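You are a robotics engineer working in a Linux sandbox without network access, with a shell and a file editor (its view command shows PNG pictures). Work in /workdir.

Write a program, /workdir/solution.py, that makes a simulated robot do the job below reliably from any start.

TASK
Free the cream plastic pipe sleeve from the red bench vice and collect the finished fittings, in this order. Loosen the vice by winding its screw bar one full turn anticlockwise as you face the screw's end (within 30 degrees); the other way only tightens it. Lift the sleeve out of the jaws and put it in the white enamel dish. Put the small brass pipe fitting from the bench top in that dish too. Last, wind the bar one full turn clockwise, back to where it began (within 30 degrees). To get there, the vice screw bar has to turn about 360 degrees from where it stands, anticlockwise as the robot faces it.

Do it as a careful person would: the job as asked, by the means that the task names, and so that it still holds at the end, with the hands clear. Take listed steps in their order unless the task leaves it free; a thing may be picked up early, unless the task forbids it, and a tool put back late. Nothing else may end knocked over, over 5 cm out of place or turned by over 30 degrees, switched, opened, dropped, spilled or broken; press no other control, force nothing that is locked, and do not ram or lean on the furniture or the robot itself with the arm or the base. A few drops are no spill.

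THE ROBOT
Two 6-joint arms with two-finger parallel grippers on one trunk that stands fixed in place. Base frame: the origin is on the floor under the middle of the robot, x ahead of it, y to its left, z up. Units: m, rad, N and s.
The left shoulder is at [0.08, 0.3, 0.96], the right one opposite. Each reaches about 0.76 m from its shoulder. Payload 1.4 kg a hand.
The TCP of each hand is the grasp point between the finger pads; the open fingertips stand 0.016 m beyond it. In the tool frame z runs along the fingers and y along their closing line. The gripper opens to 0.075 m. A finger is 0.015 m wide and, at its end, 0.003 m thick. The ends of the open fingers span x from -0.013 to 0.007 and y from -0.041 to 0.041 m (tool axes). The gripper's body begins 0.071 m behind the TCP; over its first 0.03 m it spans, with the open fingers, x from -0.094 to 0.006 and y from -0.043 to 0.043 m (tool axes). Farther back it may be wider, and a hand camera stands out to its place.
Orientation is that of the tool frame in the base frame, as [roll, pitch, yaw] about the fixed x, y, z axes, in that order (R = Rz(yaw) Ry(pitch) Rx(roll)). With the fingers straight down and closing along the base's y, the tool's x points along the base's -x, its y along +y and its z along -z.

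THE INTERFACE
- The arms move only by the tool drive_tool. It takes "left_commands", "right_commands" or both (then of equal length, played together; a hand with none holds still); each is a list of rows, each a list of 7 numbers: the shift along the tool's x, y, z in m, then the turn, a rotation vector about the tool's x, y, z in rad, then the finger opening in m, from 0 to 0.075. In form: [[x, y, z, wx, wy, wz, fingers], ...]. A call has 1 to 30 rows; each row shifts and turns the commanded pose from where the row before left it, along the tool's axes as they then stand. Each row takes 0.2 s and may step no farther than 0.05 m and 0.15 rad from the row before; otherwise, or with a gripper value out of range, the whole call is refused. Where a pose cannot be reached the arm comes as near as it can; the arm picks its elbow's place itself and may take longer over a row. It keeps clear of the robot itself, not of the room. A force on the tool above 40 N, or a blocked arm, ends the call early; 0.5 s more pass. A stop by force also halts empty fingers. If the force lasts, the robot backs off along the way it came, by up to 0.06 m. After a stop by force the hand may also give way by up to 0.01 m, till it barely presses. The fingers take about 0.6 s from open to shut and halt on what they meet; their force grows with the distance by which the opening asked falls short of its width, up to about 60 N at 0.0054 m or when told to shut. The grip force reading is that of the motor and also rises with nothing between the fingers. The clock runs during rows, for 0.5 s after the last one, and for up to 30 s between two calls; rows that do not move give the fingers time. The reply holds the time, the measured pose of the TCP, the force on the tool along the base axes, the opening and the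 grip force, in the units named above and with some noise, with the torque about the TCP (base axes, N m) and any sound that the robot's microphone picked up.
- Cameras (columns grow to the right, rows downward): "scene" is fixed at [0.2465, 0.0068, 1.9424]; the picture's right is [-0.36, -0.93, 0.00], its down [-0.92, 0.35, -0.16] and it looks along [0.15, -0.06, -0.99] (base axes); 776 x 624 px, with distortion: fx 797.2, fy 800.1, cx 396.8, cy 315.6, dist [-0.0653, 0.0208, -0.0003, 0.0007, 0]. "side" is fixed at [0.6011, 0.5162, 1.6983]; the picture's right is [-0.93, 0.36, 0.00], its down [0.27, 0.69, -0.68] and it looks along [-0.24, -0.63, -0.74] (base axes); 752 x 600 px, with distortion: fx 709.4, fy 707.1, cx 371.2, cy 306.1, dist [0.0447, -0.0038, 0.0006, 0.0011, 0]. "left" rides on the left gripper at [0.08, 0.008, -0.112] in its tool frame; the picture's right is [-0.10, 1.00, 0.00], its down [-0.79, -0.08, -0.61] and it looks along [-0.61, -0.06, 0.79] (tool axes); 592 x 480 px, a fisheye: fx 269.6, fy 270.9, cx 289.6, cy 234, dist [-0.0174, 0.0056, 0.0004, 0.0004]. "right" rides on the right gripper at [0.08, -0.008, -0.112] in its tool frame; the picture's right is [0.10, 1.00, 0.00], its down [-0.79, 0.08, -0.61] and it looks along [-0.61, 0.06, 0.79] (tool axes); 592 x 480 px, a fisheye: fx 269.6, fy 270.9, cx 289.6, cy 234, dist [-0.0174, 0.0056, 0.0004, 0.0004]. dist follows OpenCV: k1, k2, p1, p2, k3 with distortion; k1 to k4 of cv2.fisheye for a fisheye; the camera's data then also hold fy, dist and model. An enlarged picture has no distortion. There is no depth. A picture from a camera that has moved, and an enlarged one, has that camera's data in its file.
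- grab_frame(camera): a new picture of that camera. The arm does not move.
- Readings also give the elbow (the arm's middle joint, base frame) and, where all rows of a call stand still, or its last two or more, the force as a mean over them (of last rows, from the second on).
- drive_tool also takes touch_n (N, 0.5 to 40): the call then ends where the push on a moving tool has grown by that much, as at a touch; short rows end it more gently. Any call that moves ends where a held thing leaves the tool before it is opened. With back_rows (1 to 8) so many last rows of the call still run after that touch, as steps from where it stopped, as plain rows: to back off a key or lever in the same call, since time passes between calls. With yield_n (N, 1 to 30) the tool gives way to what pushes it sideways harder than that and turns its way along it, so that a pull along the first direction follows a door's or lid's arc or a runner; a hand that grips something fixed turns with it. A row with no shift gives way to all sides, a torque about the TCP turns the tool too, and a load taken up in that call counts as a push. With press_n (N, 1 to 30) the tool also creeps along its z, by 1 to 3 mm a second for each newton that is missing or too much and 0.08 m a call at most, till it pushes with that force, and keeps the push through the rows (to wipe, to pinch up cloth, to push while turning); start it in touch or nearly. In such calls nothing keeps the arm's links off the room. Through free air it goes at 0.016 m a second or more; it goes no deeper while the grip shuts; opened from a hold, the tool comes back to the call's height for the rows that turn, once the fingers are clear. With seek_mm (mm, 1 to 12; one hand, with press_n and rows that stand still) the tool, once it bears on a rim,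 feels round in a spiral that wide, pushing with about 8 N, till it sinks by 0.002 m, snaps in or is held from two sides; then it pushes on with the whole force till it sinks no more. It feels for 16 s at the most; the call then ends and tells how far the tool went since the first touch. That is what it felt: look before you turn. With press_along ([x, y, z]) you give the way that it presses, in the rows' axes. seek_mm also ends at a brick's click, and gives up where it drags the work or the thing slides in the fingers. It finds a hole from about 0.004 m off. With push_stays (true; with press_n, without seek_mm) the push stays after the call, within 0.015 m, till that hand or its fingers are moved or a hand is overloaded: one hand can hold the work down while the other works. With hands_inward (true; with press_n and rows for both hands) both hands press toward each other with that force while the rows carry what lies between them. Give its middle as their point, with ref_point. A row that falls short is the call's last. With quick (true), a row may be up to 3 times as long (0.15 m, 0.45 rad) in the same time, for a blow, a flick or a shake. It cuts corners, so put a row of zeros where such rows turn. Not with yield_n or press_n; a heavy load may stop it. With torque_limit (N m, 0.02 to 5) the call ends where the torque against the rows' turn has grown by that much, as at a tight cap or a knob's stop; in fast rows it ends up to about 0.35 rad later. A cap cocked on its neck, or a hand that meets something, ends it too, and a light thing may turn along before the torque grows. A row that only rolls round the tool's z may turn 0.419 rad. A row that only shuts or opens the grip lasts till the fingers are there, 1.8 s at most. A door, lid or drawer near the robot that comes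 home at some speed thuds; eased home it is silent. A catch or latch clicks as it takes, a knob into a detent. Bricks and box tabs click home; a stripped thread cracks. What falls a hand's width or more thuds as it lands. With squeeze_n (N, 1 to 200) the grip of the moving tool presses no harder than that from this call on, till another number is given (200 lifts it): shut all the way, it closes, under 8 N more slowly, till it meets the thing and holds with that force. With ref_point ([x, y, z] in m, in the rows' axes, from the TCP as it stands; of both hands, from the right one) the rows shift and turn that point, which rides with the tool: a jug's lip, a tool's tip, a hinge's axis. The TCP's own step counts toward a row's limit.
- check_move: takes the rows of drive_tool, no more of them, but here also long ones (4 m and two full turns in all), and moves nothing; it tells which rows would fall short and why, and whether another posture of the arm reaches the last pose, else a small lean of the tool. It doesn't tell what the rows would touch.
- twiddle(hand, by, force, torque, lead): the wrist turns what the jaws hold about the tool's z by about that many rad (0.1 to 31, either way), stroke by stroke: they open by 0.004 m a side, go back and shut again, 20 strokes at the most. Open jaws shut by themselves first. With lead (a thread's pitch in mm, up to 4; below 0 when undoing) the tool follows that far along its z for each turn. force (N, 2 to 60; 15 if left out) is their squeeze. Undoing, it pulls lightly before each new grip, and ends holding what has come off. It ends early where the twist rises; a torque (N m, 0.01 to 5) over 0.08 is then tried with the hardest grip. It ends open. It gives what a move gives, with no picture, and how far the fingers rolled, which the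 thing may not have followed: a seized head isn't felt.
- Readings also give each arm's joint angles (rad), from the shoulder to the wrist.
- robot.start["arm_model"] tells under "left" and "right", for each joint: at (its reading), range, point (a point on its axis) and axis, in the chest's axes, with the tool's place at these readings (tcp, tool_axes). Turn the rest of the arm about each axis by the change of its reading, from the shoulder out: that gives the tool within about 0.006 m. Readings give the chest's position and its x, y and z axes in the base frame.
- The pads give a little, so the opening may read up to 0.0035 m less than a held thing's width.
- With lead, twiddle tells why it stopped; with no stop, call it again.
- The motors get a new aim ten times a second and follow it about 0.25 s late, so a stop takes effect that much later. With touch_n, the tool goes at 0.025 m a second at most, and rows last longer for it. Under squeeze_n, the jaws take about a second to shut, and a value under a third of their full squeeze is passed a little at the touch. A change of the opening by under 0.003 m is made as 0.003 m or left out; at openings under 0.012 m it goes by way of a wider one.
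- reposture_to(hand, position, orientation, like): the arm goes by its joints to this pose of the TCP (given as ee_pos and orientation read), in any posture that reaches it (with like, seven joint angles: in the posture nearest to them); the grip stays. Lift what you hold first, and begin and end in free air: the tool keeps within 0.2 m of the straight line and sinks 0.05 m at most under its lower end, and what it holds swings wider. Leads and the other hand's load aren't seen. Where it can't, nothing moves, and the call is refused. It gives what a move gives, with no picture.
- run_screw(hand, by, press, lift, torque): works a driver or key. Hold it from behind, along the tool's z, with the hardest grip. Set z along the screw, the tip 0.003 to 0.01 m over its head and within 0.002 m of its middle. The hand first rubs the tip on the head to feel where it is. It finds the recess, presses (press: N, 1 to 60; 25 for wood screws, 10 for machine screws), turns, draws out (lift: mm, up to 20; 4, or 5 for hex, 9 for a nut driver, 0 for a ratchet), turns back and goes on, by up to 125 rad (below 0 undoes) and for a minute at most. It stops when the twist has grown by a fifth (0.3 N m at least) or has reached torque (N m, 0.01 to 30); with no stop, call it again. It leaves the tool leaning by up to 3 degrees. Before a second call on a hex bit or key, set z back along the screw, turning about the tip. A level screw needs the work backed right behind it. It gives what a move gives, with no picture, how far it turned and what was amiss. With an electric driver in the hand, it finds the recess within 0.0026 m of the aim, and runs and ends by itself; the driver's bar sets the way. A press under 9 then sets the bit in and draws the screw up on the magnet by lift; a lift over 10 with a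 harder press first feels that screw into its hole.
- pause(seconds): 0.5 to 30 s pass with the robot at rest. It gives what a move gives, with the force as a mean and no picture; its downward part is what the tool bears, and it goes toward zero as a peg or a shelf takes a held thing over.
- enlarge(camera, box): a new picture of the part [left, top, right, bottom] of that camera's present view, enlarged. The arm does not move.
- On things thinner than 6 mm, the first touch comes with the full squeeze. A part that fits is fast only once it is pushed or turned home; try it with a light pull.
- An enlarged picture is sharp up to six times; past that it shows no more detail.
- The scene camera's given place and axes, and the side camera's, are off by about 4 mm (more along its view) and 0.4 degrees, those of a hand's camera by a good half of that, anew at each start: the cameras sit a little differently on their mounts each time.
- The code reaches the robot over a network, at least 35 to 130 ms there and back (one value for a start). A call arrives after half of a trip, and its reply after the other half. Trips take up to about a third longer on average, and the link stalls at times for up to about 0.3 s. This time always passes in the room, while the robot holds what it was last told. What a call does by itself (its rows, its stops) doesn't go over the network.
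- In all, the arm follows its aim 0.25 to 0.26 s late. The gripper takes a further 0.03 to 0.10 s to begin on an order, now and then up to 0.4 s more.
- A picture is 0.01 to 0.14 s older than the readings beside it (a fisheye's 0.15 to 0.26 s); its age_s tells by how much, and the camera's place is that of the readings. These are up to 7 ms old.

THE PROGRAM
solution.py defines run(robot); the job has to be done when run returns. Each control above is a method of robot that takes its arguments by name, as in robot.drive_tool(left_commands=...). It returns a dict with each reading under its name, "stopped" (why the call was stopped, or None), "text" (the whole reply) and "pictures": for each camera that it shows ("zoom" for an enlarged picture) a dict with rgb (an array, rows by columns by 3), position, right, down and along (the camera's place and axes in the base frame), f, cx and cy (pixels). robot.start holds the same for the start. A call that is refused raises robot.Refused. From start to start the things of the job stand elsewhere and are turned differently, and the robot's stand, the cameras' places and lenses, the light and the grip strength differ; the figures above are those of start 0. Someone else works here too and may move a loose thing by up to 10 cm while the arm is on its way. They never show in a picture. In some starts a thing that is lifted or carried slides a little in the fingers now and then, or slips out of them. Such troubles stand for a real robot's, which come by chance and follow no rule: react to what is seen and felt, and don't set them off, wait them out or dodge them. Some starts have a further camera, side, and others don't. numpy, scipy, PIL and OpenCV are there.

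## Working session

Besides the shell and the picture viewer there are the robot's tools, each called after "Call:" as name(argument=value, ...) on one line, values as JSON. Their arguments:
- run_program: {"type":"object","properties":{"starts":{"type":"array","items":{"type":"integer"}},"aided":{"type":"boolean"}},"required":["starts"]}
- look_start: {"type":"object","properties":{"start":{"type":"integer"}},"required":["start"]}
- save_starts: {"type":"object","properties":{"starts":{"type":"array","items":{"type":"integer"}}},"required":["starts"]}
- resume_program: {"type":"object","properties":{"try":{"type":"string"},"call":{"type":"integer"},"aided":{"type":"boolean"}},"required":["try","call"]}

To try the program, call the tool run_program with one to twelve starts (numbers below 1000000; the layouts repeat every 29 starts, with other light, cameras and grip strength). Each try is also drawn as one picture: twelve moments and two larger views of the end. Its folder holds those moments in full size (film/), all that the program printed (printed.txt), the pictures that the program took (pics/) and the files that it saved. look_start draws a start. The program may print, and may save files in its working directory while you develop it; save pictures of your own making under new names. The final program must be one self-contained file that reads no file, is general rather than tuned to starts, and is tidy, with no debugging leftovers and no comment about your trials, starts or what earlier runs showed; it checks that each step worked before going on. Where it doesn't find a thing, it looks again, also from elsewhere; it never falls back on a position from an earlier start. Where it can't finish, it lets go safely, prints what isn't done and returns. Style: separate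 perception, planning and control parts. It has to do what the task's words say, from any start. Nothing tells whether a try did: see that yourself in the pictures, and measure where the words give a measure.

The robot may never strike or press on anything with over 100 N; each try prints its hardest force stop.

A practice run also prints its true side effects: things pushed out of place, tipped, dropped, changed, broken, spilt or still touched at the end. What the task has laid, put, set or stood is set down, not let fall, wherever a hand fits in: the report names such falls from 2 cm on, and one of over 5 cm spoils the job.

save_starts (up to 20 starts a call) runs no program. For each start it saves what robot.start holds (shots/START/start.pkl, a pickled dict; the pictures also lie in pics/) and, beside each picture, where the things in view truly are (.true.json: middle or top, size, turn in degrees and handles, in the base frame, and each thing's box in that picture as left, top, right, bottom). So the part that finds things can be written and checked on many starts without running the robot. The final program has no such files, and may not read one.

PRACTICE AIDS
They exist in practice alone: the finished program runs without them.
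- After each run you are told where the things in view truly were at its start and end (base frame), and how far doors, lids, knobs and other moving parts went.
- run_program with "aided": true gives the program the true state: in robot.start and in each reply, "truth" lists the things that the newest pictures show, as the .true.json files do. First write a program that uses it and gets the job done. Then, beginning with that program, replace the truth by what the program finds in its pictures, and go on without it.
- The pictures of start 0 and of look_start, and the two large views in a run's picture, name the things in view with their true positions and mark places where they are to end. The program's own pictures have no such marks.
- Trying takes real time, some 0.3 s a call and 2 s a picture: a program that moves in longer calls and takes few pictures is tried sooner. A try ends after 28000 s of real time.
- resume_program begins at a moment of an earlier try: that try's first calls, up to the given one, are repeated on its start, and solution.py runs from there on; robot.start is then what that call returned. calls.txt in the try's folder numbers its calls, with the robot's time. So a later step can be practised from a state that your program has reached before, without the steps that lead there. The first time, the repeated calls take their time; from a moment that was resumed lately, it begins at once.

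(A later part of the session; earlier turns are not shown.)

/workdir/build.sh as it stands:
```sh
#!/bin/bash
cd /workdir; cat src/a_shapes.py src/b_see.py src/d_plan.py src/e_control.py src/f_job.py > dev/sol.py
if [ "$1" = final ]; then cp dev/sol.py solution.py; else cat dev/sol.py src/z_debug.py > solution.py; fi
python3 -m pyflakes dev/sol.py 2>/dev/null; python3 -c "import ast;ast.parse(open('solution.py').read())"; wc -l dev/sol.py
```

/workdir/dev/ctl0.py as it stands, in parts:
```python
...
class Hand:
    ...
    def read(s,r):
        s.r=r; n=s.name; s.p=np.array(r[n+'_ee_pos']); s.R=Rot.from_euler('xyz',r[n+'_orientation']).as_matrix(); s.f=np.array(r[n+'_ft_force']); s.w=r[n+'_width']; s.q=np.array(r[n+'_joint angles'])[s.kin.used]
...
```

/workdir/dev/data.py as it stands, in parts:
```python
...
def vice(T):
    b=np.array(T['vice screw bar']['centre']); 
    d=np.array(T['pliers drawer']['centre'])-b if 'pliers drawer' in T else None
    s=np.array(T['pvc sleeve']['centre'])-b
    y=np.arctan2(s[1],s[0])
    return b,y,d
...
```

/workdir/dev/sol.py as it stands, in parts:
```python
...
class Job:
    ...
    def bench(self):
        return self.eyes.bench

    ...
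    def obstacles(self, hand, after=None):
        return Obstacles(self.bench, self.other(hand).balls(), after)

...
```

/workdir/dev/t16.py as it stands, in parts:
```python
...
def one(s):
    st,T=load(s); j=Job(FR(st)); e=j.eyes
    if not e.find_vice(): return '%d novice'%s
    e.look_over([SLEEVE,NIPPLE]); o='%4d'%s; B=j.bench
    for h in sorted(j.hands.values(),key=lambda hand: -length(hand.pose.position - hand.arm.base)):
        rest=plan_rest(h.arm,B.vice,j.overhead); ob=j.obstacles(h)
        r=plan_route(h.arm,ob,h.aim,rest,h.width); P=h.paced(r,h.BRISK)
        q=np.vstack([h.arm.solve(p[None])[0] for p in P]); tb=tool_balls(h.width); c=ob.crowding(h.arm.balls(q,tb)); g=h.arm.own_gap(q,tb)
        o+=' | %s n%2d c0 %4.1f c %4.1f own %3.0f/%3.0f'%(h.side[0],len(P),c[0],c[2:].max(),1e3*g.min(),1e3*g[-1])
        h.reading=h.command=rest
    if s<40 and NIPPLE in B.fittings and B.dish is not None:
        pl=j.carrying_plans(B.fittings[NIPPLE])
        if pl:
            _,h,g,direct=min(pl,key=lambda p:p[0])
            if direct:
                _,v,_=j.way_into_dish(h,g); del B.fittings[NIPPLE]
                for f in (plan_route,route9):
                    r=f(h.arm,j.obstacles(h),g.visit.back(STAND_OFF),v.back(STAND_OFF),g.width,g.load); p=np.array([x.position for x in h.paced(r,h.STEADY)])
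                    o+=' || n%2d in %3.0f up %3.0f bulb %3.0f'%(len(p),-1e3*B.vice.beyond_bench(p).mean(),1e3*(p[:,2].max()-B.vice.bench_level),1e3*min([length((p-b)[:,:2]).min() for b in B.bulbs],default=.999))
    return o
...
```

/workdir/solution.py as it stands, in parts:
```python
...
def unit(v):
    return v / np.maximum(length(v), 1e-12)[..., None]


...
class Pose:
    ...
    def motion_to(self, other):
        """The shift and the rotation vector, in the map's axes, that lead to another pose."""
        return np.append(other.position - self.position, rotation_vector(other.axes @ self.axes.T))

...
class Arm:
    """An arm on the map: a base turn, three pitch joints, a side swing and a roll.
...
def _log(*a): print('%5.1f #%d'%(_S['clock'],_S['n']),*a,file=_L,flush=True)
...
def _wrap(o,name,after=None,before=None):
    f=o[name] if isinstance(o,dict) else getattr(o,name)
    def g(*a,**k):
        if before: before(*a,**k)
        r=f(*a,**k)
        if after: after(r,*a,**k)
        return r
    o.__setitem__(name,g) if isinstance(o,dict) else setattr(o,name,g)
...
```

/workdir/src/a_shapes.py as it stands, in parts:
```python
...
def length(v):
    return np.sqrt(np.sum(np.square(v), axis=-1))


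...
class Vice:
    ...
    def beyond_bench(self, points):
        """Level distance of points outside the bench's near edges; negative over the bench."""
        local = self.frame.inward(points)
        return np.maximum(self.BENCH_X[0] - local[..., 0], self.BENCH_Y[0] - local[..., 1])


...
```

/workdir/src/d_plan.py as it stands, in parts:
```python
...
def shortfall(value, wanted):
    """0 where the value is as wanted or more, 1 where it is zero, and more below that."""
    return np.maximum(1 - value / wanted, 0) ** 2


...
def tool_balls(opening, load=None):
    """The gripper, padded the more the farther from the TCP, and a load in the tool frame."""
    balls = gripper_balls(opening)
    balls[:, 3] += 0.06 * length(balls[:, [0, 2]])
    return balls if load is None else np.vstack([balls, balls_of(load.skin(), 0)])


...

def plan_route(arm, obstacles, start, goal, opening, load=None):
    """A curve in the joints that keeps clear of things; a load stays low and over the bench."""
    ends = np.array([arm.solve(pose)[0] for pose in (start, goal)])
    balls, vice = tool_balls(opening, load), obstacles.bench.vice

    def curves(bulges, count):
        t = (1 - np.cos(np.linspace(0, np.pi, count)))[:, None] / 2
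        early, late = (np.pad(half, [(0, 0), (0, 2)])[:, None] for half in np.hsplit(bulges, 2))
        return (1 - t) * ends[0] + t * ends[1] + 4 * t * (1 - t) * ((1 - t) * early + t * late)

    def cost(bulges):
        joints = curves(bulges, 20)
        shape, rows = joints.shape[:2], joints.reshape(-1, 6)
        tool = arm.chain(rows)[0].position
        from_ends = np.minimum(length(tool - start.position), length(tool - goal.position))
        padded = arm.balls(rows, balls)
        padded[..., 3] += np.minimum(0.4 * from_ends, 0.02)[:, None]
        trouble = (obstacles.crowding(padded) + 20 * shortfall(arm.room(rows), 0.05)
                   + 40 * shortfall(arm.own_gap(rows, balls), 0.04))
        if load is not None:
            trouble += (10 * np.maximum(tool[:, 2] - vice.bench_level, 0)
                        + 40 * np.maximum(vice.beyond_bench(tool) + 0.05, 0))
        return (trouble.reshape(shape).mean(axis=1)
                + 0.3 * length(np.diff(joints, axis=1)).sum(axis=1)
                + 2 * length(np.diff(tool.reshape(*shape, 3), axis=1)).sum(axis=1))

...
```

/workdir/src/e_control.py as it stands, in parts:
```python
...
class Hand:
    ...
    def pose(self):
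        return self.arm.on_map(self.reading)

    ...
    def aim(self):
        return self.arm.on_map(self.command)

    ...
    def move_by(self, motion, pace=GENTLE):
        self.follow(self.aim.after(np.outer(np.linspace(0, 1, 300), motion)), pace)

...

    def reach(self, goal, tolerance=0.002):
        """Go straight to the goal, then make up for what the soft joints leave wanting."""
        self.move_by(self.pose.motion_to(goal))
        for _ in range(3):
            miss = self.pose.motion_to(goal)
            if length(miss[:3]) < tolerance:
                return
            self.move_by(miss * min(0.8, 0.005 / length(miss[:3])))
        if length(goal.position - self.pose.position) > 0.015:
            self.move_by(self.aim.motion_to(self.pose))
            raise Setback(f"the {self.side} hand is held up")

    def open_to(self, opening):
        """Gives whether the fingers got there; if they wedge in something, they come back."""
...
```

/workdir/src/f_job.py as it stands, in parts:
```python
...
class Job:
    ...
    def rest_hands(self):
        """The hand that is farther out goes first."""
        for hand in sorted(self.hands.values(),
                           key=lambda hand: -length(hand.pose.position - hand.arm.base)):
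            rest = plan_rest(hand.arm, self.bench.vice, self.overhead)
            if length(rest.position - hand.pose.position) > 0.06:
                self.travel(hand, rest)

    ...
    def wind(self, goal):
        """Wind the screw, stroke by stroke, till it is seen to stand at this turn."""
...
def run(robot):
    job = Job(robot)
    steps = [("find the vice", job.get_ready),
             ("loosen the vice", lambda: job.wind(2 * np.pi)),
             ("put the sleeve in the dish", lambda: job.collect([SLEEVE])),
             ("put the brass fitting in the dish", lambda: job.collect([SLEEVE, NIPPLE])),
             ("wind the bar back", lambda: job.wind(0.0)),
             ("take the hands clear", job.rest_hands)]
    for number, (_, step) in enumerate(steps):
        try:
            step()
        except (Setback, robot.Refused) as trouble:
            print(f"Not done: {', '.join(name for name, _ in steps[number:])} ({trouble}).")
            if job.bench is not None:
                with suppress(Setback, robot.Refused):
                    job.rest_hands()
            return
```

```bash
cd /workdir && python3 - <<'EOF'
p='src/d_plan.py'; s=open(p).read()
s=s.replace('''            trouble += (10 * np.maximum(tool[:, 2] - vice.bench_level, 0)
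                        + 40 * np.maximum(vice.beyond_bench(tool) + 0.05, 0))
''','''            trouble += harm_of_fall(obstacles.bench, tool)
''')
s=s.replace('''def plan_route(arm, obstacles, start, goal, opening, load=None):
    """A curve in the joints that keeps clear of things; a load stays low and over the bench."""
''','''def harm_of_fall(bench, points):
    """A load is best carried low, well in from the bench's edges, and not over glass."""
    return (10 * np.maximum(points[:, 2] - bench.vice.bench_level, 0)
            + 40 * np.maximum(bench.vice.beyond_bench(points) + 0.09, 0)
            + sum(20 * shortfall(length((points - globe)[:, :2]), 0.11) for globe in bench.bulbs))


def plan_route(arm, obstacles, start, goal, opening, load=None):
    """A curve in the joints that keeps clear of things and of the arm itself."""
''')
s=s.replace("    balls, vice = tool_balls(opening, load), obstacles.bench.vice\n","    balls = tool_balls(opening, load)\n")
open(p,'w').write(s)
EOF
./build.sh; cd dev; sed -i 's/for f in (plan_route,route9)/for f in (plan_route,)/' t16.py; time python3 t16.py 0 2 3 4 5 8 18 20 22 26
```

```text
1867 dev/sol.py
   0 | l n14 c0  0.0 c  0.0 own  59/ 59 | r n14 c0  0.0 c  0.0 own  59/ 59 || n13 in  68 up  93 bulb  98
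   2 | r n14 c0  0.0 c  0.0 own  59/ 59 | l n13 c0  0.0 c  0.0 own  59/ 59 || n21 in  54 up  87 bulb 110
   3 | l n14 c0  0.1 c  0.0 own  59/ 59 | r n15 c0  0.0 c  0.0 own  59/ 59 || n31 in 110 up 181 bulb  86
   4 | l n14 c0  0.5 c  0.0 own  59/ 59 | r n14 c0  0.0 c  0.0 own  59/ 59 || n26 in  96 up 117 bulb 105
   5 | r n14 c0  0.0 c  0.0 own  59/ 59 | l n16 c0  0.0 c  0.0 own  59/ 59 || n22 in 106 up 127 bulb 103
   8 | r n14 c0  0.0 c  0.0 own  59/ 59 | l n15 c0  0.0 c  0.0 own  57/ 59 || n17 in 212 up  91 bulb 102
  18 | r n19 c0  0.9 c  0.0 own  45/ 59 | l n14 c0  0.0 c  0.0 own  59/ 59 || n19 in  46 up  86 bulb  99
  20 | l n14 c0  0.0 c  0.0 own  59/ 59 | r n19 c0  1.3 c  0.0 own  47/ 59 || n24 in 104 up 120 bulb 105
  22 | l n13 c0  0.0 c  0.0 own  59/ 59 | r n15 c0  0.0 c  0.0 own  57/ 59 || n20 in 103 up  99 bulb  94
  26 | r n16 c0  0.3 c  0.0 own  59/ 59 | l n14 c0  0.0 c  0.0 own  59/ 59 || n24 in  85 up 125 bulb  97
real	1m8.149s
user	2m11.860s
sys	0m0.852s
```

```bash
cd /workdir && python3 - <<'EOF'
p='src/f_job.py'; s=open(p).read()
a=s.index('             ("wind the bar back"')
s=s[:a]+'''             ("wind the bar back", lambda: job.wind(0.0))]
    for number, (_, step) in enumerate(steps):
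        try:
            step()
        except (Setback, robot.Refused) as trouble:
            print(f"Not done: {', '.join(name for name, _ in steps[number:])} ({trouble}).")
            break
    try:
        if job.bench is not None:
            job.rest_hands()
    except (Setback, robot.Refused) as trouble:
        print(f"Not done: take the hands clear ({trouble}).")
'''
open(p,'w').write(s)
EOF
./build.sh; cat >> solution.py <<'EOF'
_og=Arm.own_gap
Arm.own_gap=lambda a,j,b:_og(a,j,b)+(1.0 if _S['k']==0 else 0)
_wrap(globals(),'plan_route',lambda *a:(_S.update(k=_S['k']+1),_log('route')))
EOF
```

```text
1868 dev/sol.py
```

Call:
run_program(starts=[3048], aided=true)

```text
start 3048: the program ran to its end; ended at 259 s after 128 calls; force stops 0; side effects: none; picture: runs/050_start3048/film.png
truly, at the start (base frame, m): vice screw bar middle [0.422, -0.292, 0.949], turned to 2160.0 degrees (shut 0.0, open 200.0); pvc sleeve middle [0.514, -0.294, 1.04], turned -1.0 degrees; enamel dish middle [0.734, -0.231, 0.922], turned -55.0 degrees; brass nipple middle [0.554, 0.221, 0.917], turned 143.0 degrees; vice jaw middle [0.497, -0.293, 0.973], slid to 0.036 (shut 0.0, open 0.08); pipe coupling middle [0.622, 0.378, 0.921], turned -1.0 degrees; pipe coupling middle [0.626, 0.437, 0.921], turned -1.0 degrees; pipe coupling middle [0.632, 0.492, 0.921], turned -1.0 degrees; pliers middle [0.735, 0.345, 0.749], turned -1.0 degrees; water pump pliers middle [0.734, 0.252, 0.749], turned -1.0 degrees; light bulb middle [0.673, 0.074, 0.956], turned -1.0 degrees; pliers drawer middle [0.741, 0.253, 0.756], slid to 0.0 (shut 0.0, open 0.3); pipe welder switch middle [0.735, 0.483, 0.954], turned to -0.0 degrees (shut 0.0, open 44.0); cross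 screwdriver middle [0.599, 0.655, 0.919], turned 79.0 degrees; light bulb middle [0.763, 0.072, 0.956], turned -1.0 degrees
truly, at the end (base frame, m): vice screw bar middle [0.422, -0.292, 0.949], turned to 2161.4 degrees (shut 0.0, open 200.0); pvc sleeve middle [0.739, -0.208, 0.93], turned -29.0 degrees; enamel dish middle [0.734, -0.231, 0.922], turned -55.0 degrees; brass nipple middle [0.747, -0.24, 0.921], turned 30.0 degrees; vice jaw middle [0.497, -0.293, 0.973], slid to 0.036 (shut 0.0, open 0.08); pipe coupling middle [0.622, 0.378, 0.921], turned -1.0 degrees; pipe coupling middle [0.626, 0.437, 0.921], turned -1.0 degrees
truly, parts that move: vice screw bar turns from 0 (shut) to 200 (open) degrees: 2160 at the start, 2160 to 2519.7 on the way, 2161.4 at the end; vice jaw slides from 0 (shut) to 80 (open) mm: 36 at the start, 36 to 42 on the way, 36 at the end; pliers drawer slides from 0 (shut) to 300 (open) mm: 0 at the start, 0 to 0 on the way, 0 at the end; pipe welder switch turns from 0 (shut) to 44 (open) degrees: -0 at the start, -0 to -0 on the way, -0 at the end; compressor switch turns from 0 (shut) to 44 (open) degrees: -0 at the start, -0 to -0 on the way, -0 at the end; bench grinder switch turns from -7 (shut) to 7 (open) degrees: -7 at the start, -7 to -7 on the way, -7 at the end; bench grinder wheels turns from 0 (shut) to 180 (open) degrees: 0 at the start, 0 to 0 on the way, 0 at the end
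```

```bash
cd /workdir && head -22 runs/050_start3048/log.txt | sed -E 's/ +/ /g' | cut -c1-230; grep -c . runs/050_start3048/log.txt; grep -E "SETBACK|TEXT|NOPLACE" runs/050_start3048/log.txt | cut -c1-200
```

```text
 0.0 #2 VICE True [ 411.1 -289.5 943.9] [-10.9 2.5 -5.1]
 0.0 #5 SURVEY scene dish [310.5 65.6 -28. ] [310.6 67.8 -27. ] | sleeve [90.8 -1.5 87.9] [0.7 0.1 0.7] [92. 0. 91.] 53 | brass fitting [125.2 517.7 -32.9] [-0.8 0.6 -0. ] [120.8 515.7 -32. ] 0 bulbs 3 clutter 846
 0.0 #5 route
 6.9 #6 send l 14 at [-156.5 588.5 156.2] err [-0.4 0.1 1.1] [-0. 0.2 0.1] f [ 0.1 -1.1 2.3] w 0.0749
 6.9 #6 route
 11.6 #7 send r 18 at [-150.5 -12.8 155.6] err [ 0.5 -1.2 0.5] [-0. 0.5 0. ] f [ 0.5 -1.7 3.2] w 0.0749
 11.6 #9 VICE True [ 411.1 -289.5 943.9] [-10.9 2.5 -5.1]
 11.6 #12 SURVEY scene dish [310.4 65.7 -28. ] [310.6 67.8 -27. ] | sleeve [90.9 -1.5 87.9] [0.7 0.1 0.7] [92. 0. 91.] 53 | brass fitting [125. 517.7 -32.9] [-0.8 0.6 -0. ] [120.8 515.7 -32. ] 0 bulbs 3 clutter 832
 11.6 #13 route
 17.8 #14 send r 10 at [ 4.8 40.4 168.6] err [-1.3 -0.7 0. ] [ 0.1 -0.2 -0.1] f [-6.3 -2.6 -6.2] w 0.0749
 17.8 #15 NOPLACE right Dish 0.98/0.49 [16.7 -1.1 15.5 -1.5 -3. -0.8] err [-18. 1.9 -15.9 1.2 3.1 1.1]
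 17.8 #15 route
 20.9 #16 send r 9 at [-153. -11.9 156. ] err [-1.8 -0.4 0.7] [0.1 0.3 0.2] f [0. 2.4 3.2] w 0.0749
 20.9 #16 route
 25.4 #17 send l 17 at [-18.3 222.3 122.9] err [-1.3 3.1 -2.3] [0.2 0.5 0.3] f [-2.4 3.5 -2.8] w 0.0749
 25.4 #18 PLACE left Dish 0.87/0.95 [ 8. -10.4 2.3 -1.2 -0.3 -1.1] err [-8. 10.4 -2.2 1.2 0.3 1.1]
 25.4 #18 route
 30.1 #19 send l 17 at [-154.5 587.5 158.5] err [ 1.6 -1. 3.4] [ 0.1 -0.5 -0.1] f [ 1. -2.3 3.7] w 0.0749
 30.1 #19 == wind 
 30.1 #19 crank R 1.4 [ 95.1 -0. -30.9]
 30.1 #19 crank R 1.4 [ 95.1 -0. -30.9]
 30.1 #19 crank L 284.8 [ 80.8 -58.7 -5.2]
187
 17.8 #15  NOPLACE right Dish 0.98/0.49 [16.7 -1.1 15.5 -1.5 -3.  -0.8] err [-18.    1.9 -15.9   1.2   3.1   1.1]
```

```bash
cd /workdir && grep -E "PLACE right" runs/050_start3048/log.txt | head -4 | sed -E 's/ +/ /g' | cut -c1-200; sed -i "s/1.0 if _S\['k'\]==0 else 0/1.0 if _S['k']<=1 else 0/" solution.py && tail -3 solution.py; grep -n "def place_hand" -A42 src/b_see.py
```

```text
 17.8 #15 NOPLACE right Dish 0.98/0.49 [16.7 -1.1 15.5 -1.5 -3. -0.8] err [-18. 1.9 -15.9 1.2 3.1 1.1]
 36.1 #22 PLACE right Vice 0.98 [ 2.1 -1.4 -3. -0.2 0.1 -0.4] err [ -6. 7.5 -15.3 2.3 2. 2.3]
 58.0 #33 PLACE right Vice 0.80 [-2.7 4.4 -1.3 1. -0.2 0.2] err [ -1. -3.2 -18.5 -1.9 2.9 2.1]
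 69.1 #38 PLACE right Vice 0.96 [ 1.8 -0.7 -2.2 -0.6 0.2 -0.3] err [ -5.5 8.2 -14.6 2.2 2.1 2.4]
_og=Arm.own_gap
Arm.own_gap=lambda a,j,b:_og(a,j,b)+(1.0 if _S['k']<=1 else 0)
_wrap(globals(),'plan_route',lambda *a:(_S.update(k=_S['k']+1),_log('route')))
625:    def place_hand(self, hand, target):
626-        """Correct the hand's place on the map by how its camera sees landmarks and the target.
627-
628-        Gives the corrected view, or None if the target is not where the map has it.
629-        """
630-        view, tool, arm = self.view(hand.side), hand.pose, hand.arm
631-        arm.forget(0.1)
632-        known = Fit(tool.position, np.zeros(6), arm.tool_doubt(hand.reading))
633-        map_doubt = Fit.expected(tool.position, [0.002] * 3, [0.008] * 3).covariance
634-        for thing in (self.bench.vice, self.bench.dish, target):
635-            fit = self.fit(view, thing, replace(known, covariance=known.covariance + map_doubt))
636-            seen = fit.match > (self.GOOD_MATCH if thing is target else self.SURE_MATCH)
637-            if seen:
638-                known = fit
639-            if thing is target:
640-                break
641-        arm.learn(hand.reading, -known.motion, known.covariance)
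642-        if not seen:
643-            arm.forget(0.7)
644-            return None
645-        view.pose = hand.pose.riding(view.pose, tool)
646-        return view
```

Call:
run_program(starts=[3048], aided=true)

```text
start 3048: the program ran to its end; ended at 276 s after 136 calls; force stops 0; side effects: pvc sleeve was let fall 3 cm into its place; picture: runs/051_start3048/film.png
truly, at the start (base frame, m): vice screw bar middle [0.422, -0.292, 0.949], turned to 2160.0 degrees (shut 0.0, open 200.0); pvc sleeve middle [0.514, -0.294, 1.04], turned -1.0 degrees; enamel dish middle [0.734, -0.231, 0.922], turned -55.0 degrees; brass nipple middle [0.554, 0.221, 0.917], turned 143.0 degrees; vice jaw middle [0.497, -0.293, 0.973], slid to 0.036 (shut 0.0, open 0.08); pipe coupling middle [0.622, 0.378, 0.921], turned -1.0 degrees; pipe coupling middle [0.626, 0.437, 0.921], turned -1.0 degrees; pipe coupling middle [0.632, 0.492, 0.921], turned -1.0 degrees; pliers middle [0.735, 0.345, 0.749], turned -1.0 degrees; water pump pliers middle [0.734, 0.252, 0.749], turned -1.0 degrees; light bulb middle [0.673, 0.074, 0.956], turned -1.0 degrees; pliers drawer middle [0.741, 0.253, 0.756], slid to 0.0 (shut 0.0, open 0.3); pipe welder switch middle [0.735, 0.483, 0.954], turned to -0.0 degrees (shut 0.0, open 44.0); cross screwdriver middle [0.599, 0.655, 0.919], turned 79.0 degrees; light bulb middle [0.763, 0.072, 0.956], turned -1.0 degrees
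truly, at the end (base frame, m): vice screw bar middle [0.422, -0.292, 0.949], turned to 2160.6 degrees (shut 0.0, open 200.0); pvc sleeve middle [0.733, -0.211, 0.925], turned 50.0 degrees; enamel dish middle [0.734, -0.231, 0.922], turned -55.0 degrees; brass nipple middle [0.759, -0.249, 0.921], turned 43.0 degrees; vice jaw middle [0.497, -0.293, 0.973], slid to 0.036 (shut 0.0, open 0.08); pipe coupling middle [0.622, 0.378, 0.921], turned -1.0 degrees; pipe coupling middle [0.626, 0.437, 0.921], turned -1.0 degrees
truly, parts that move: vice screw bar turns from 0 (shut) to 200 (open) degrees: 2160 at the start, 2160 to 2519.9 on the way, 2160.6 at the end; vice jaw slides from 0 (shut) to 80 (open) mm: 36 at the start, 36 to 42 on the way, 36 at the end; pliers drawer slides from 0 (shut) to 300 (open) mm: 0 at the start, 0 to 0 on the way, 0 at the end; pipe welder switch turns from 0 (shut) to 44 (open) degrees: -0 at the start, -0 to -0 on the way, -0 at the end; compressor switch turns from 0 (shut) to 44 (open) degrees: -0 at the start, -0 to -0 on the way, -0 at the end; bench grinder switch turns from -7 (shut) to 7 (open) degrees: -7 at the start, -7 to -7 on the way, -7 at the end; bench grinder wheels turns from 0 (shut) to 180 (open) degrees: 0 at the start, 0 to 0 on the way, 0 at the end
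```

```bash
cd /workdir && sed -n 3,12p runs/051_start3048/log.txt | sed -E 's/ +/ /g' | cut -c1-230; echo ...; awk '/== collect/{f=1} /== wind/{if(f)exit} f' runs/051_start3048/log.txt | grep -v " route" | sed -E 's/ +/ /g' | cut -c1-220
```

```text
 0.0 #5 route
 7.2 #6 send l 14 at [-156.7 588.8 156.2] err [-0.6 0.4 1.1] [0.1 0.3 0.2] f [ 0.1 -0.5 4. ] w 0.0749
 7.2 #6 route
 9.8 #7 TEXT ["right hand out of reach, approached as far as the arm can: row 7 (row 7: the arm would meet the robot's body; short by 0.029 m and 0.0 rad)"]
 9.8 #7 SETBACK the right arm cannot keep to its way
 9.8 #7 route
 15.3 #8 send r 22 at [-151.7 -13.4 151.9] err [-0.7 -1.8 -3.2] [-0. 0.8 -0.3] f [ 0.1 -0.4 -1.5] w 0.0749
 15.3 #10 VICE True [ 411.1 -289.5 943.9] [-10.9 2.5 -5.1]
 15.3 #13 SURVEY scene dish [310.4 65.7 -28. ] [310.6 67.8 -27. ] | sleeve [90.9 -1.4 87.9] [0.7 0.1 0.7] [92. 0. 91.] 53 | brass fitting [125.1 517.8 -32.9] [-0.8 0.6 -0. ] [120.8 515.7 -32. ] 0 bulbs 3 clutter 846
 15.3 #14 route
...
 91.8 #47 == collect 
 91.8 #47 == search_for 
 97.2 #48 send r 19 at [-147.9 -12.4 152.7] err [ 3. -0.8 -2.4] [-0.3 -0.2 -0. ] f [ 0.7 0.2 -1.3] w 0.0418
 97.2 #51 SURVEY scene dish [310.5 65.7 -28. ] [310.6 67.8 -27. ] | sleeve [89.7 0.3 87.9] [0.7 0. 0.7] [90. -0. 87.] 47 | brass fitting [125.1 517.8 -32.9] [-0.8 0.6 -0. ] [120.8 515.7 -32. ] 0 bulbs 3 clutter 847
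 97.2 #51 grasp R False 0.5 tilt 34 incl 0 [-0.6 -0. 0.2]
 97.2 #51 plan_into_dish R 6.5 tilt 60 incl 20 [326.7 55.5 -5. ] [ 0.2 -0.5 0.9]
 97.2 #51 grasp L False 27.5 tilt 85 incl -4 [ 4.4 -4. 5.5]
 97.2 #51 plan_into_dish L 807.6 tilt 79 incl -60 [280.3 95.4 3.7] [0.7 0.6 0.4]
 97.2 #51 == pick right
102.7 #52 send r 1 at [-148.3 -12.6 152.9] err [ 2.6 -1.2 -2.3] [ 0.1 -0.1 0. ] f [ 0.9 1.2 -2.6] w 0.0676
106.1 #53 send r 11 at [ 70. -3.1 147. ] err [-0.7 -3.6 2.4] [-0. -0.5 0.1] f [-5. -1.2 -4.2] w 0.0676
106.1 #54 PLACE right Vice 0.95 [ 1.7 0.1 0.3 -0.3 0.2 0.5] err [-17.3 3.3 -15.8 1.6 2.9 1.3]
108.5 #55 send r 8 at [ 80.2 1.5 120.3] err [-0.3 -2.4 6.6] [ 0.2 -1. -0. ] f [3.9 0.2 4.7] w 0.0676
108.5 #55 reach miss [-0.4 -1.2 -4.1 -0.2 0.4 0.2]
108.5 #56 PLACE right Vice 0.89 [-0.1 0.3 0.2 0. 0.1 0.2] err [-17.1 2.8 -15.9 1.5 2.8 1.2]
110.9 #57 send r 8 at [89.1 0.4 90.8] err [-0.3 -2.3 9.8] [ 0.2 -0.9 -0.2] f [-0.4 -0.9 1.8] w 0.0676
112.5 #58 send r 5 at [89.1 1.1 84.7] err [-0.2 -1.5 6.1] [ 0.3 -0.5 -0.3] f [1.3 0.7 0.3] w 0.0676
114.0 #59 send r 5 at [89. 0.2 84.6] err [-0.3 -1.8 3.6] [ 0.3 -0.2 -0.4] f [-4.7 0.3 -1.5] w 0.0676
115.7 #60 send r 5 at [90.7 0.5 83.9] err [ 1.3 -1.6 0.4] [ 0.1 -0.1 -0.3] f [-2.1 -0.1 -2. ] w 0.0676
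115.7 #60 reach miss [-1.5 -0.2 3.9 0.2 -0.1 -0.1]
118.2 #61 send r 1 at [90.7 0.1 84. ] err [ 1.3 -2. 0.5] [ 0.2 -0.1 -0.3] f [-1.3 -0.8 -0.8] w 0.0342
119.8 #62 send r 5 at [89.4 0.5 97.9] err [-0. -1.6 2. ] [ 0.2 -0.3 -0.2] f [-3.6 -0.3 -3.4] w 0.0342
122.6 #63 send r 11 at [ 71.1 0.2 154.6] err [ 0.3 -2. 1.7] [ 0.2 -0.4 -0.2] f [-5.5 0.1 -5.4] w 0.0342
122.6 #63 == put_in_dish right
122.6 #63 plan_into_dish R 8.5 tilt 60 incl 25 [329.9 59.4 -2.6] [ 0.2 -0.5 0.8]
130.3 #64 send r 23 at [317.7 60.6 61.6] err [-0. -1.4 6. ] [-0.2 -0.4 0.5] f [-12.4 -1.1 -3. ] w 0.0342
130.3 #65 PLACE right Dish 0.82 [-0.4 -6.4 5.7 -0.1 -1.2 -0.2] err [-10.3 10.3 -25.9 0.7 4.1 1.9]
132.8 #66 send r 9 at [325.8 62.3 3.7] err [ 0.3 0.6 -5.3] [-0.3 1. 0.4] f [4.3 0.3 1.5] w 0.0342
134.4 #67 send r 5 at [327.3 61.4 2.6] err [ 1.7 0.4 -11.2] [-0.3 1.1 0.2] f [ 5.2 0.2 -0.1] w 0.0342
136.2 #68 send r 5 at [325.9 61.2 5.7] err [ 1. 0.5 -13. ] [-0.3 1.6 0.1] f [-10.8 -1.2 -2.9] w 0.0342
137.8 #69 send r 5 at [327.2 60.3 12.3] err [ 2.1 -0.1 -11.2] [-0.2 1. 0. ] f [10. 1.6 1.4] w 0.0342
137.8 #69 reach miss [-1.3 0.2 2.5 -0.1 0.2 0.1]
139.4 #70 send r 5 at [328.6 59.7 4. ] err [ 1.1 -0.2 -4.1] [-0.1 0.7 -0.2] f [-2.3 0.1 -0.2] w 0.0342
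141.0 #71 send r 5 at [329.2 59.9 3.5] err [ 0.9 -0.1 0.5] [ 0.1 0.1 -0.4] f [4.7 0.7 1. ] w 0.0342
142.6 #72 send r 5 at [329.1 59.9 0.6] err [ 0.5 -0.1 2.8] [-0.2 -0.2 -0.2] f [ 1.3 -0.4 0.6] w 0.0342
144.2 #73 send r 5 at [329.9 58.8 3.1] err [ 0.8 -1.1 8.3] [-0.2 -0.5 -0. ] f [-5.2 -1.1 0. ] w 0.0342
144.2 #73 reach miss [-0.3 0.9 -6. 0. 0.5 -0.2]
145.2 #74 send r 1 at [329.8 59.1 2. ] err [ 0.7 -0.8 7.2] [-0.2 -0.5 0. ] f [-8.8 0.1 -1.2] w 0.0483
147.0 #75 send r 6 at [330.3 58.9 22.8] err [ 1.1 -1.2 9.1] [-0.1 -0.9 0. ] f [ 2.4 0.9 -0.2] w 0.0483
149.9 #76 send r 11 at [319. 56.7 81.1] err [ 1.6 -5.6 8.7] [-0.2 -0.8 -0.1] f [ 0.3 -0.4 0.6] w 0.0483
149.9 #76 == search_for 
155.2 #77 send r 20 at [-150.2 -12.3 157.6] err [ 0.7 -0.7 2.5] [ 0.1 -0.1 -0.5] f [1. 2. 2.6] w 0.0483
155.2 #80 SURVEY scene dish [310.3 66.4 -28. ] [309.6 67.7 -27. ] | sleeve [308.5 85.3 -20.2] [-0.6 0.8 -0. ] [307.2 84.7 -24. ] 90 | brass fitting [125.1 517.7 -32.9] [-0.8 0.6 -0. ] [120.8 515.7 -32. ] 0 bulbs 3 clutte
155.2 #80 == collect 
155.2 #80 == search_for 
155.2 #83 SURVEY scene dish [310.3 66.4 -28. ] [309.6 67.7 -27. ] | sleeve [308.5 85.4 -20.2] [-0.6 0.8 -0. ] [307.2 84.7 -24. ] 90 | brass fitting [125.1 517.8 -32.9] [-0.8 0.6 -0. ] [120.8 515.7 -32. ] 0 bulbs 3 clutte
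155.2 #83 grasp R False 44.2 tilt 85 incl 2 [-0.9 0.6 7.4]
155.2 #83 plan_into_dish R 11.3 tilt 55 incl 26 [327.7 54.4 -9.5] [-0.8 0.2 0.5]
155.2 #83 grasp R True 10.1 tilt 63 incl 0 [-1. 0. 8.9]
155.2 #83 plan_into_dish R 9.3 tilt 58 incl 27 [340.4 59. -12.8] [0.5 0.8 0.5]
155.2 #83 grasp L False 1.7 tilt 24 incl 0 [-1. 0. 8.3]
155.2 #83 plan_into_dish L 871.9 tilt 77 incl -59 [280.2 96.2 -7.3] [-0.8 -0.5 -0.3]
155.2 #83 grasp L True 3.5 tilt 34 incl 0 [-1. -0. 8.4]
155.2 #83 plan_into_dish L 760.2 tilt 77 incl -60 [280.1 96.2 -0.6] [ 0. 0.5 -0.9]
155.2 #83 == pick right
165.1 #84 send r 1 at [-150.6 -12.4 157.2] err [ 0.3 -0.8 2.1] [-0.2 -0.2 -0.3] f [0.2 2.4 0.9] w 0.0661
170.8 #85 send r 23 at [ 99.5 476.3 20.7] err [ 2.1 -5.6 3.5] [-0.2 -0.2 -0.5] f [-10.8 -11.6 -2.8] w 0.0661
170.8 #86 PLACE right brass fitting 0.80 [-4.6 4.3 0.8 0.5 -0.1 0.3] err [ -9.7 -8.7 -27.5 -2.7 3.7 1.7]
173.2 #87 send r 8 at [111.7 498.2 -1.3] err [ 4.9 -4. 8.6] [ 0.2 -0.8 -0.1] f [-4.8 -5.4 -1.2] w 0.0661
173.2 #87 reach miss [-3. -1.8 -4.9 -0.4 0.6 -0.4]
173.2 #88 PLACE right brass fitting 0.65 [ 0.4 1.6 0.4 0.2 0. -0.1] err [ -9.9 -10.1 -28.2 -3. 3.6 1.8]
175.5 #89 send r 8 at [119.3 513. -30.4] err [ 4.2 -2.2 8.2] [ 0.6 -1.1 0.2] f [-7. -7.9 -0.2] w 0.0661
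177.1 #90 send r 5 at [119.2 511.1 -31.9] err [ 3.7 -2.5 6.2] [ 0.3 -0.8 -0.2] f [-6.1 -8.3 -0.5] w 0.0661
178.7 #91 send r 5 at [119.8 511.2 -29.8] err [ 3.7 -2.4 6.8] [ 0.5 -0.8 -0.3] f [-6.6 -7.2 0. ] w 0.0661
178.7 #91 reach miss [ 0.2 -0.1 0. -0.1 -0. 0.2]
180.7 #92 send r 1 at [119.5 511.6 -33.5] err [ 3.5 -1.9 2.9] [ 0.1 -0.5 -0.3] f [-5.2 -5.1 0.4] w 0.0395
182.3 #93 send r 5 at [118.2 509.9 -22.3] err [ 2.4 -3.4 -0.7] [-0.3 -0. -0.3] f [-2.7 -1.9 -1.9] w 0.0395
185.1 #94 send r 11 at [ 95.7 481. 10.2] err [ 2.9 -2.6 -15.8] [-1.5 1.1 -0.5] f [7.1 7.2 0.2] w 0.0395
185.1 #94 == put_in_dish right
185.1 #94 plan_into_dish R 10.3 tilt 54 incl 27 [334.2 51.3 -9.3] [0.4 0.8 0.5]
194.0 #95 send r 30 at [298.8 57.9 47.6] err [-0.2 1.8 -0.8] [-0.2 0.3 0.5] f [3.1 0.3 2.1] w 0.0395
194.0 #96 PLACE right Dish 0.83 [-3.1 1.9 -3.5 -0.6 0.5 0.2] err [ -7.8 5.3 -22. 1. 4.2 1.6]
196.6 #97 send r 9 at [316.7 51.2 12.3] err [-1.9 -0.9 0.4] [-0.1 0.7 0.1] f [-8.6 -0.9 -3.3] w 0.0395
196.6 #97 reach miss [ 1.7 2.6 -1.1 -0. -0.3 0.4]
198.4 #98 send r 6 at [326.8 50.8 -5. ] err [-1.7 -3. 0.3] [-0. 0.6 -0.2] f [-9.1 -0.1 -1.7] w 0.0395
198.4 #98 reach miss [-0.2 2. 0.2 -0.1 0.1 0.4]
199.3 #99 send r 1 at [329.6 50.6 -1.6] err [ 0.9 -3.3 3.9] [ 0.1 -0. -0.2] f [-8.5 -0.8 -1.3] w 0.0536
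200.9 #100 send r 5 at [331.3 48.7 18.7] err [ 2.4 -5.3 8.6] [ 0.1 -0.9 -0.4] f [-9.4 -1.9 -2.3] w 0.0536
203.8 #101 send r 11 at [304.7 54.2 54. ] err [ 3.5 -3. -9.8] [-0.2 0.8 -0. ] f [6.9 0.5 0. ] w 0.0536
203.8 #101 == search_for 
208.9 #102 send r 20 at [-147.3 -12.4 158.2] err [ 3.5 -1. 3.3] [ 0.2 -0.8 -0.3] f [ 0.9 -0.3 1.1] w 0.0536
208.9 #105 SURVEY scene dish [310.3 66.6 -28. ] [310.6 67.8 -27. ] | sleeve [310.6 87.7 -20.2] [-0.8 0.6 -0. ] [309.2 87.7 -24. ] 90 | brass fitting [336.2 50.3 -27.9] [0.7 0.7 0. ] [336. 50.3 -28. ] 45 bulbs 3 clutter 8
```

```bash
cd /workdir && python3 - <<'EOF'
p='src/e_control.py'; s=open(p).read()
old=s[s.index('    def reach(self, goal'):s.index('        if length(goal.position - self.pose.position) > 0.015:')]
new='''    def reach(self, goal, tolerance=0.002):
        """Go straight to the goal, then make up for what the soft joints leave wanting.

        It gives up sooner where the aim leads the hand so far that it may be pressing.
        """
        self.move_by(self.pose.motion_to(goal))
        for nudges in range(6):
            miss = self.pose.motion_to(goal)
            lead = (self.aim.position - self.pose.position) @ unit(miss[:3])
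            if length(miss[:3]) < tolerance or (nudges >= 3 and lead > self.SAG):
                break
            self.move_by(miss * min(0.8, 0.005 / length(miss[:3])))
'''
s=s.replace(old,new); open(p,'w').write(s)
EOF
./build.sh final && cp solution.py dev/final_v4.py && awk 'length>100' solution.py | wc -l && diff dev/final_v3.py dev/final_v4.py | grep -c '^[<>]'
```

```text
1872 dev/sol.py
0
134
```

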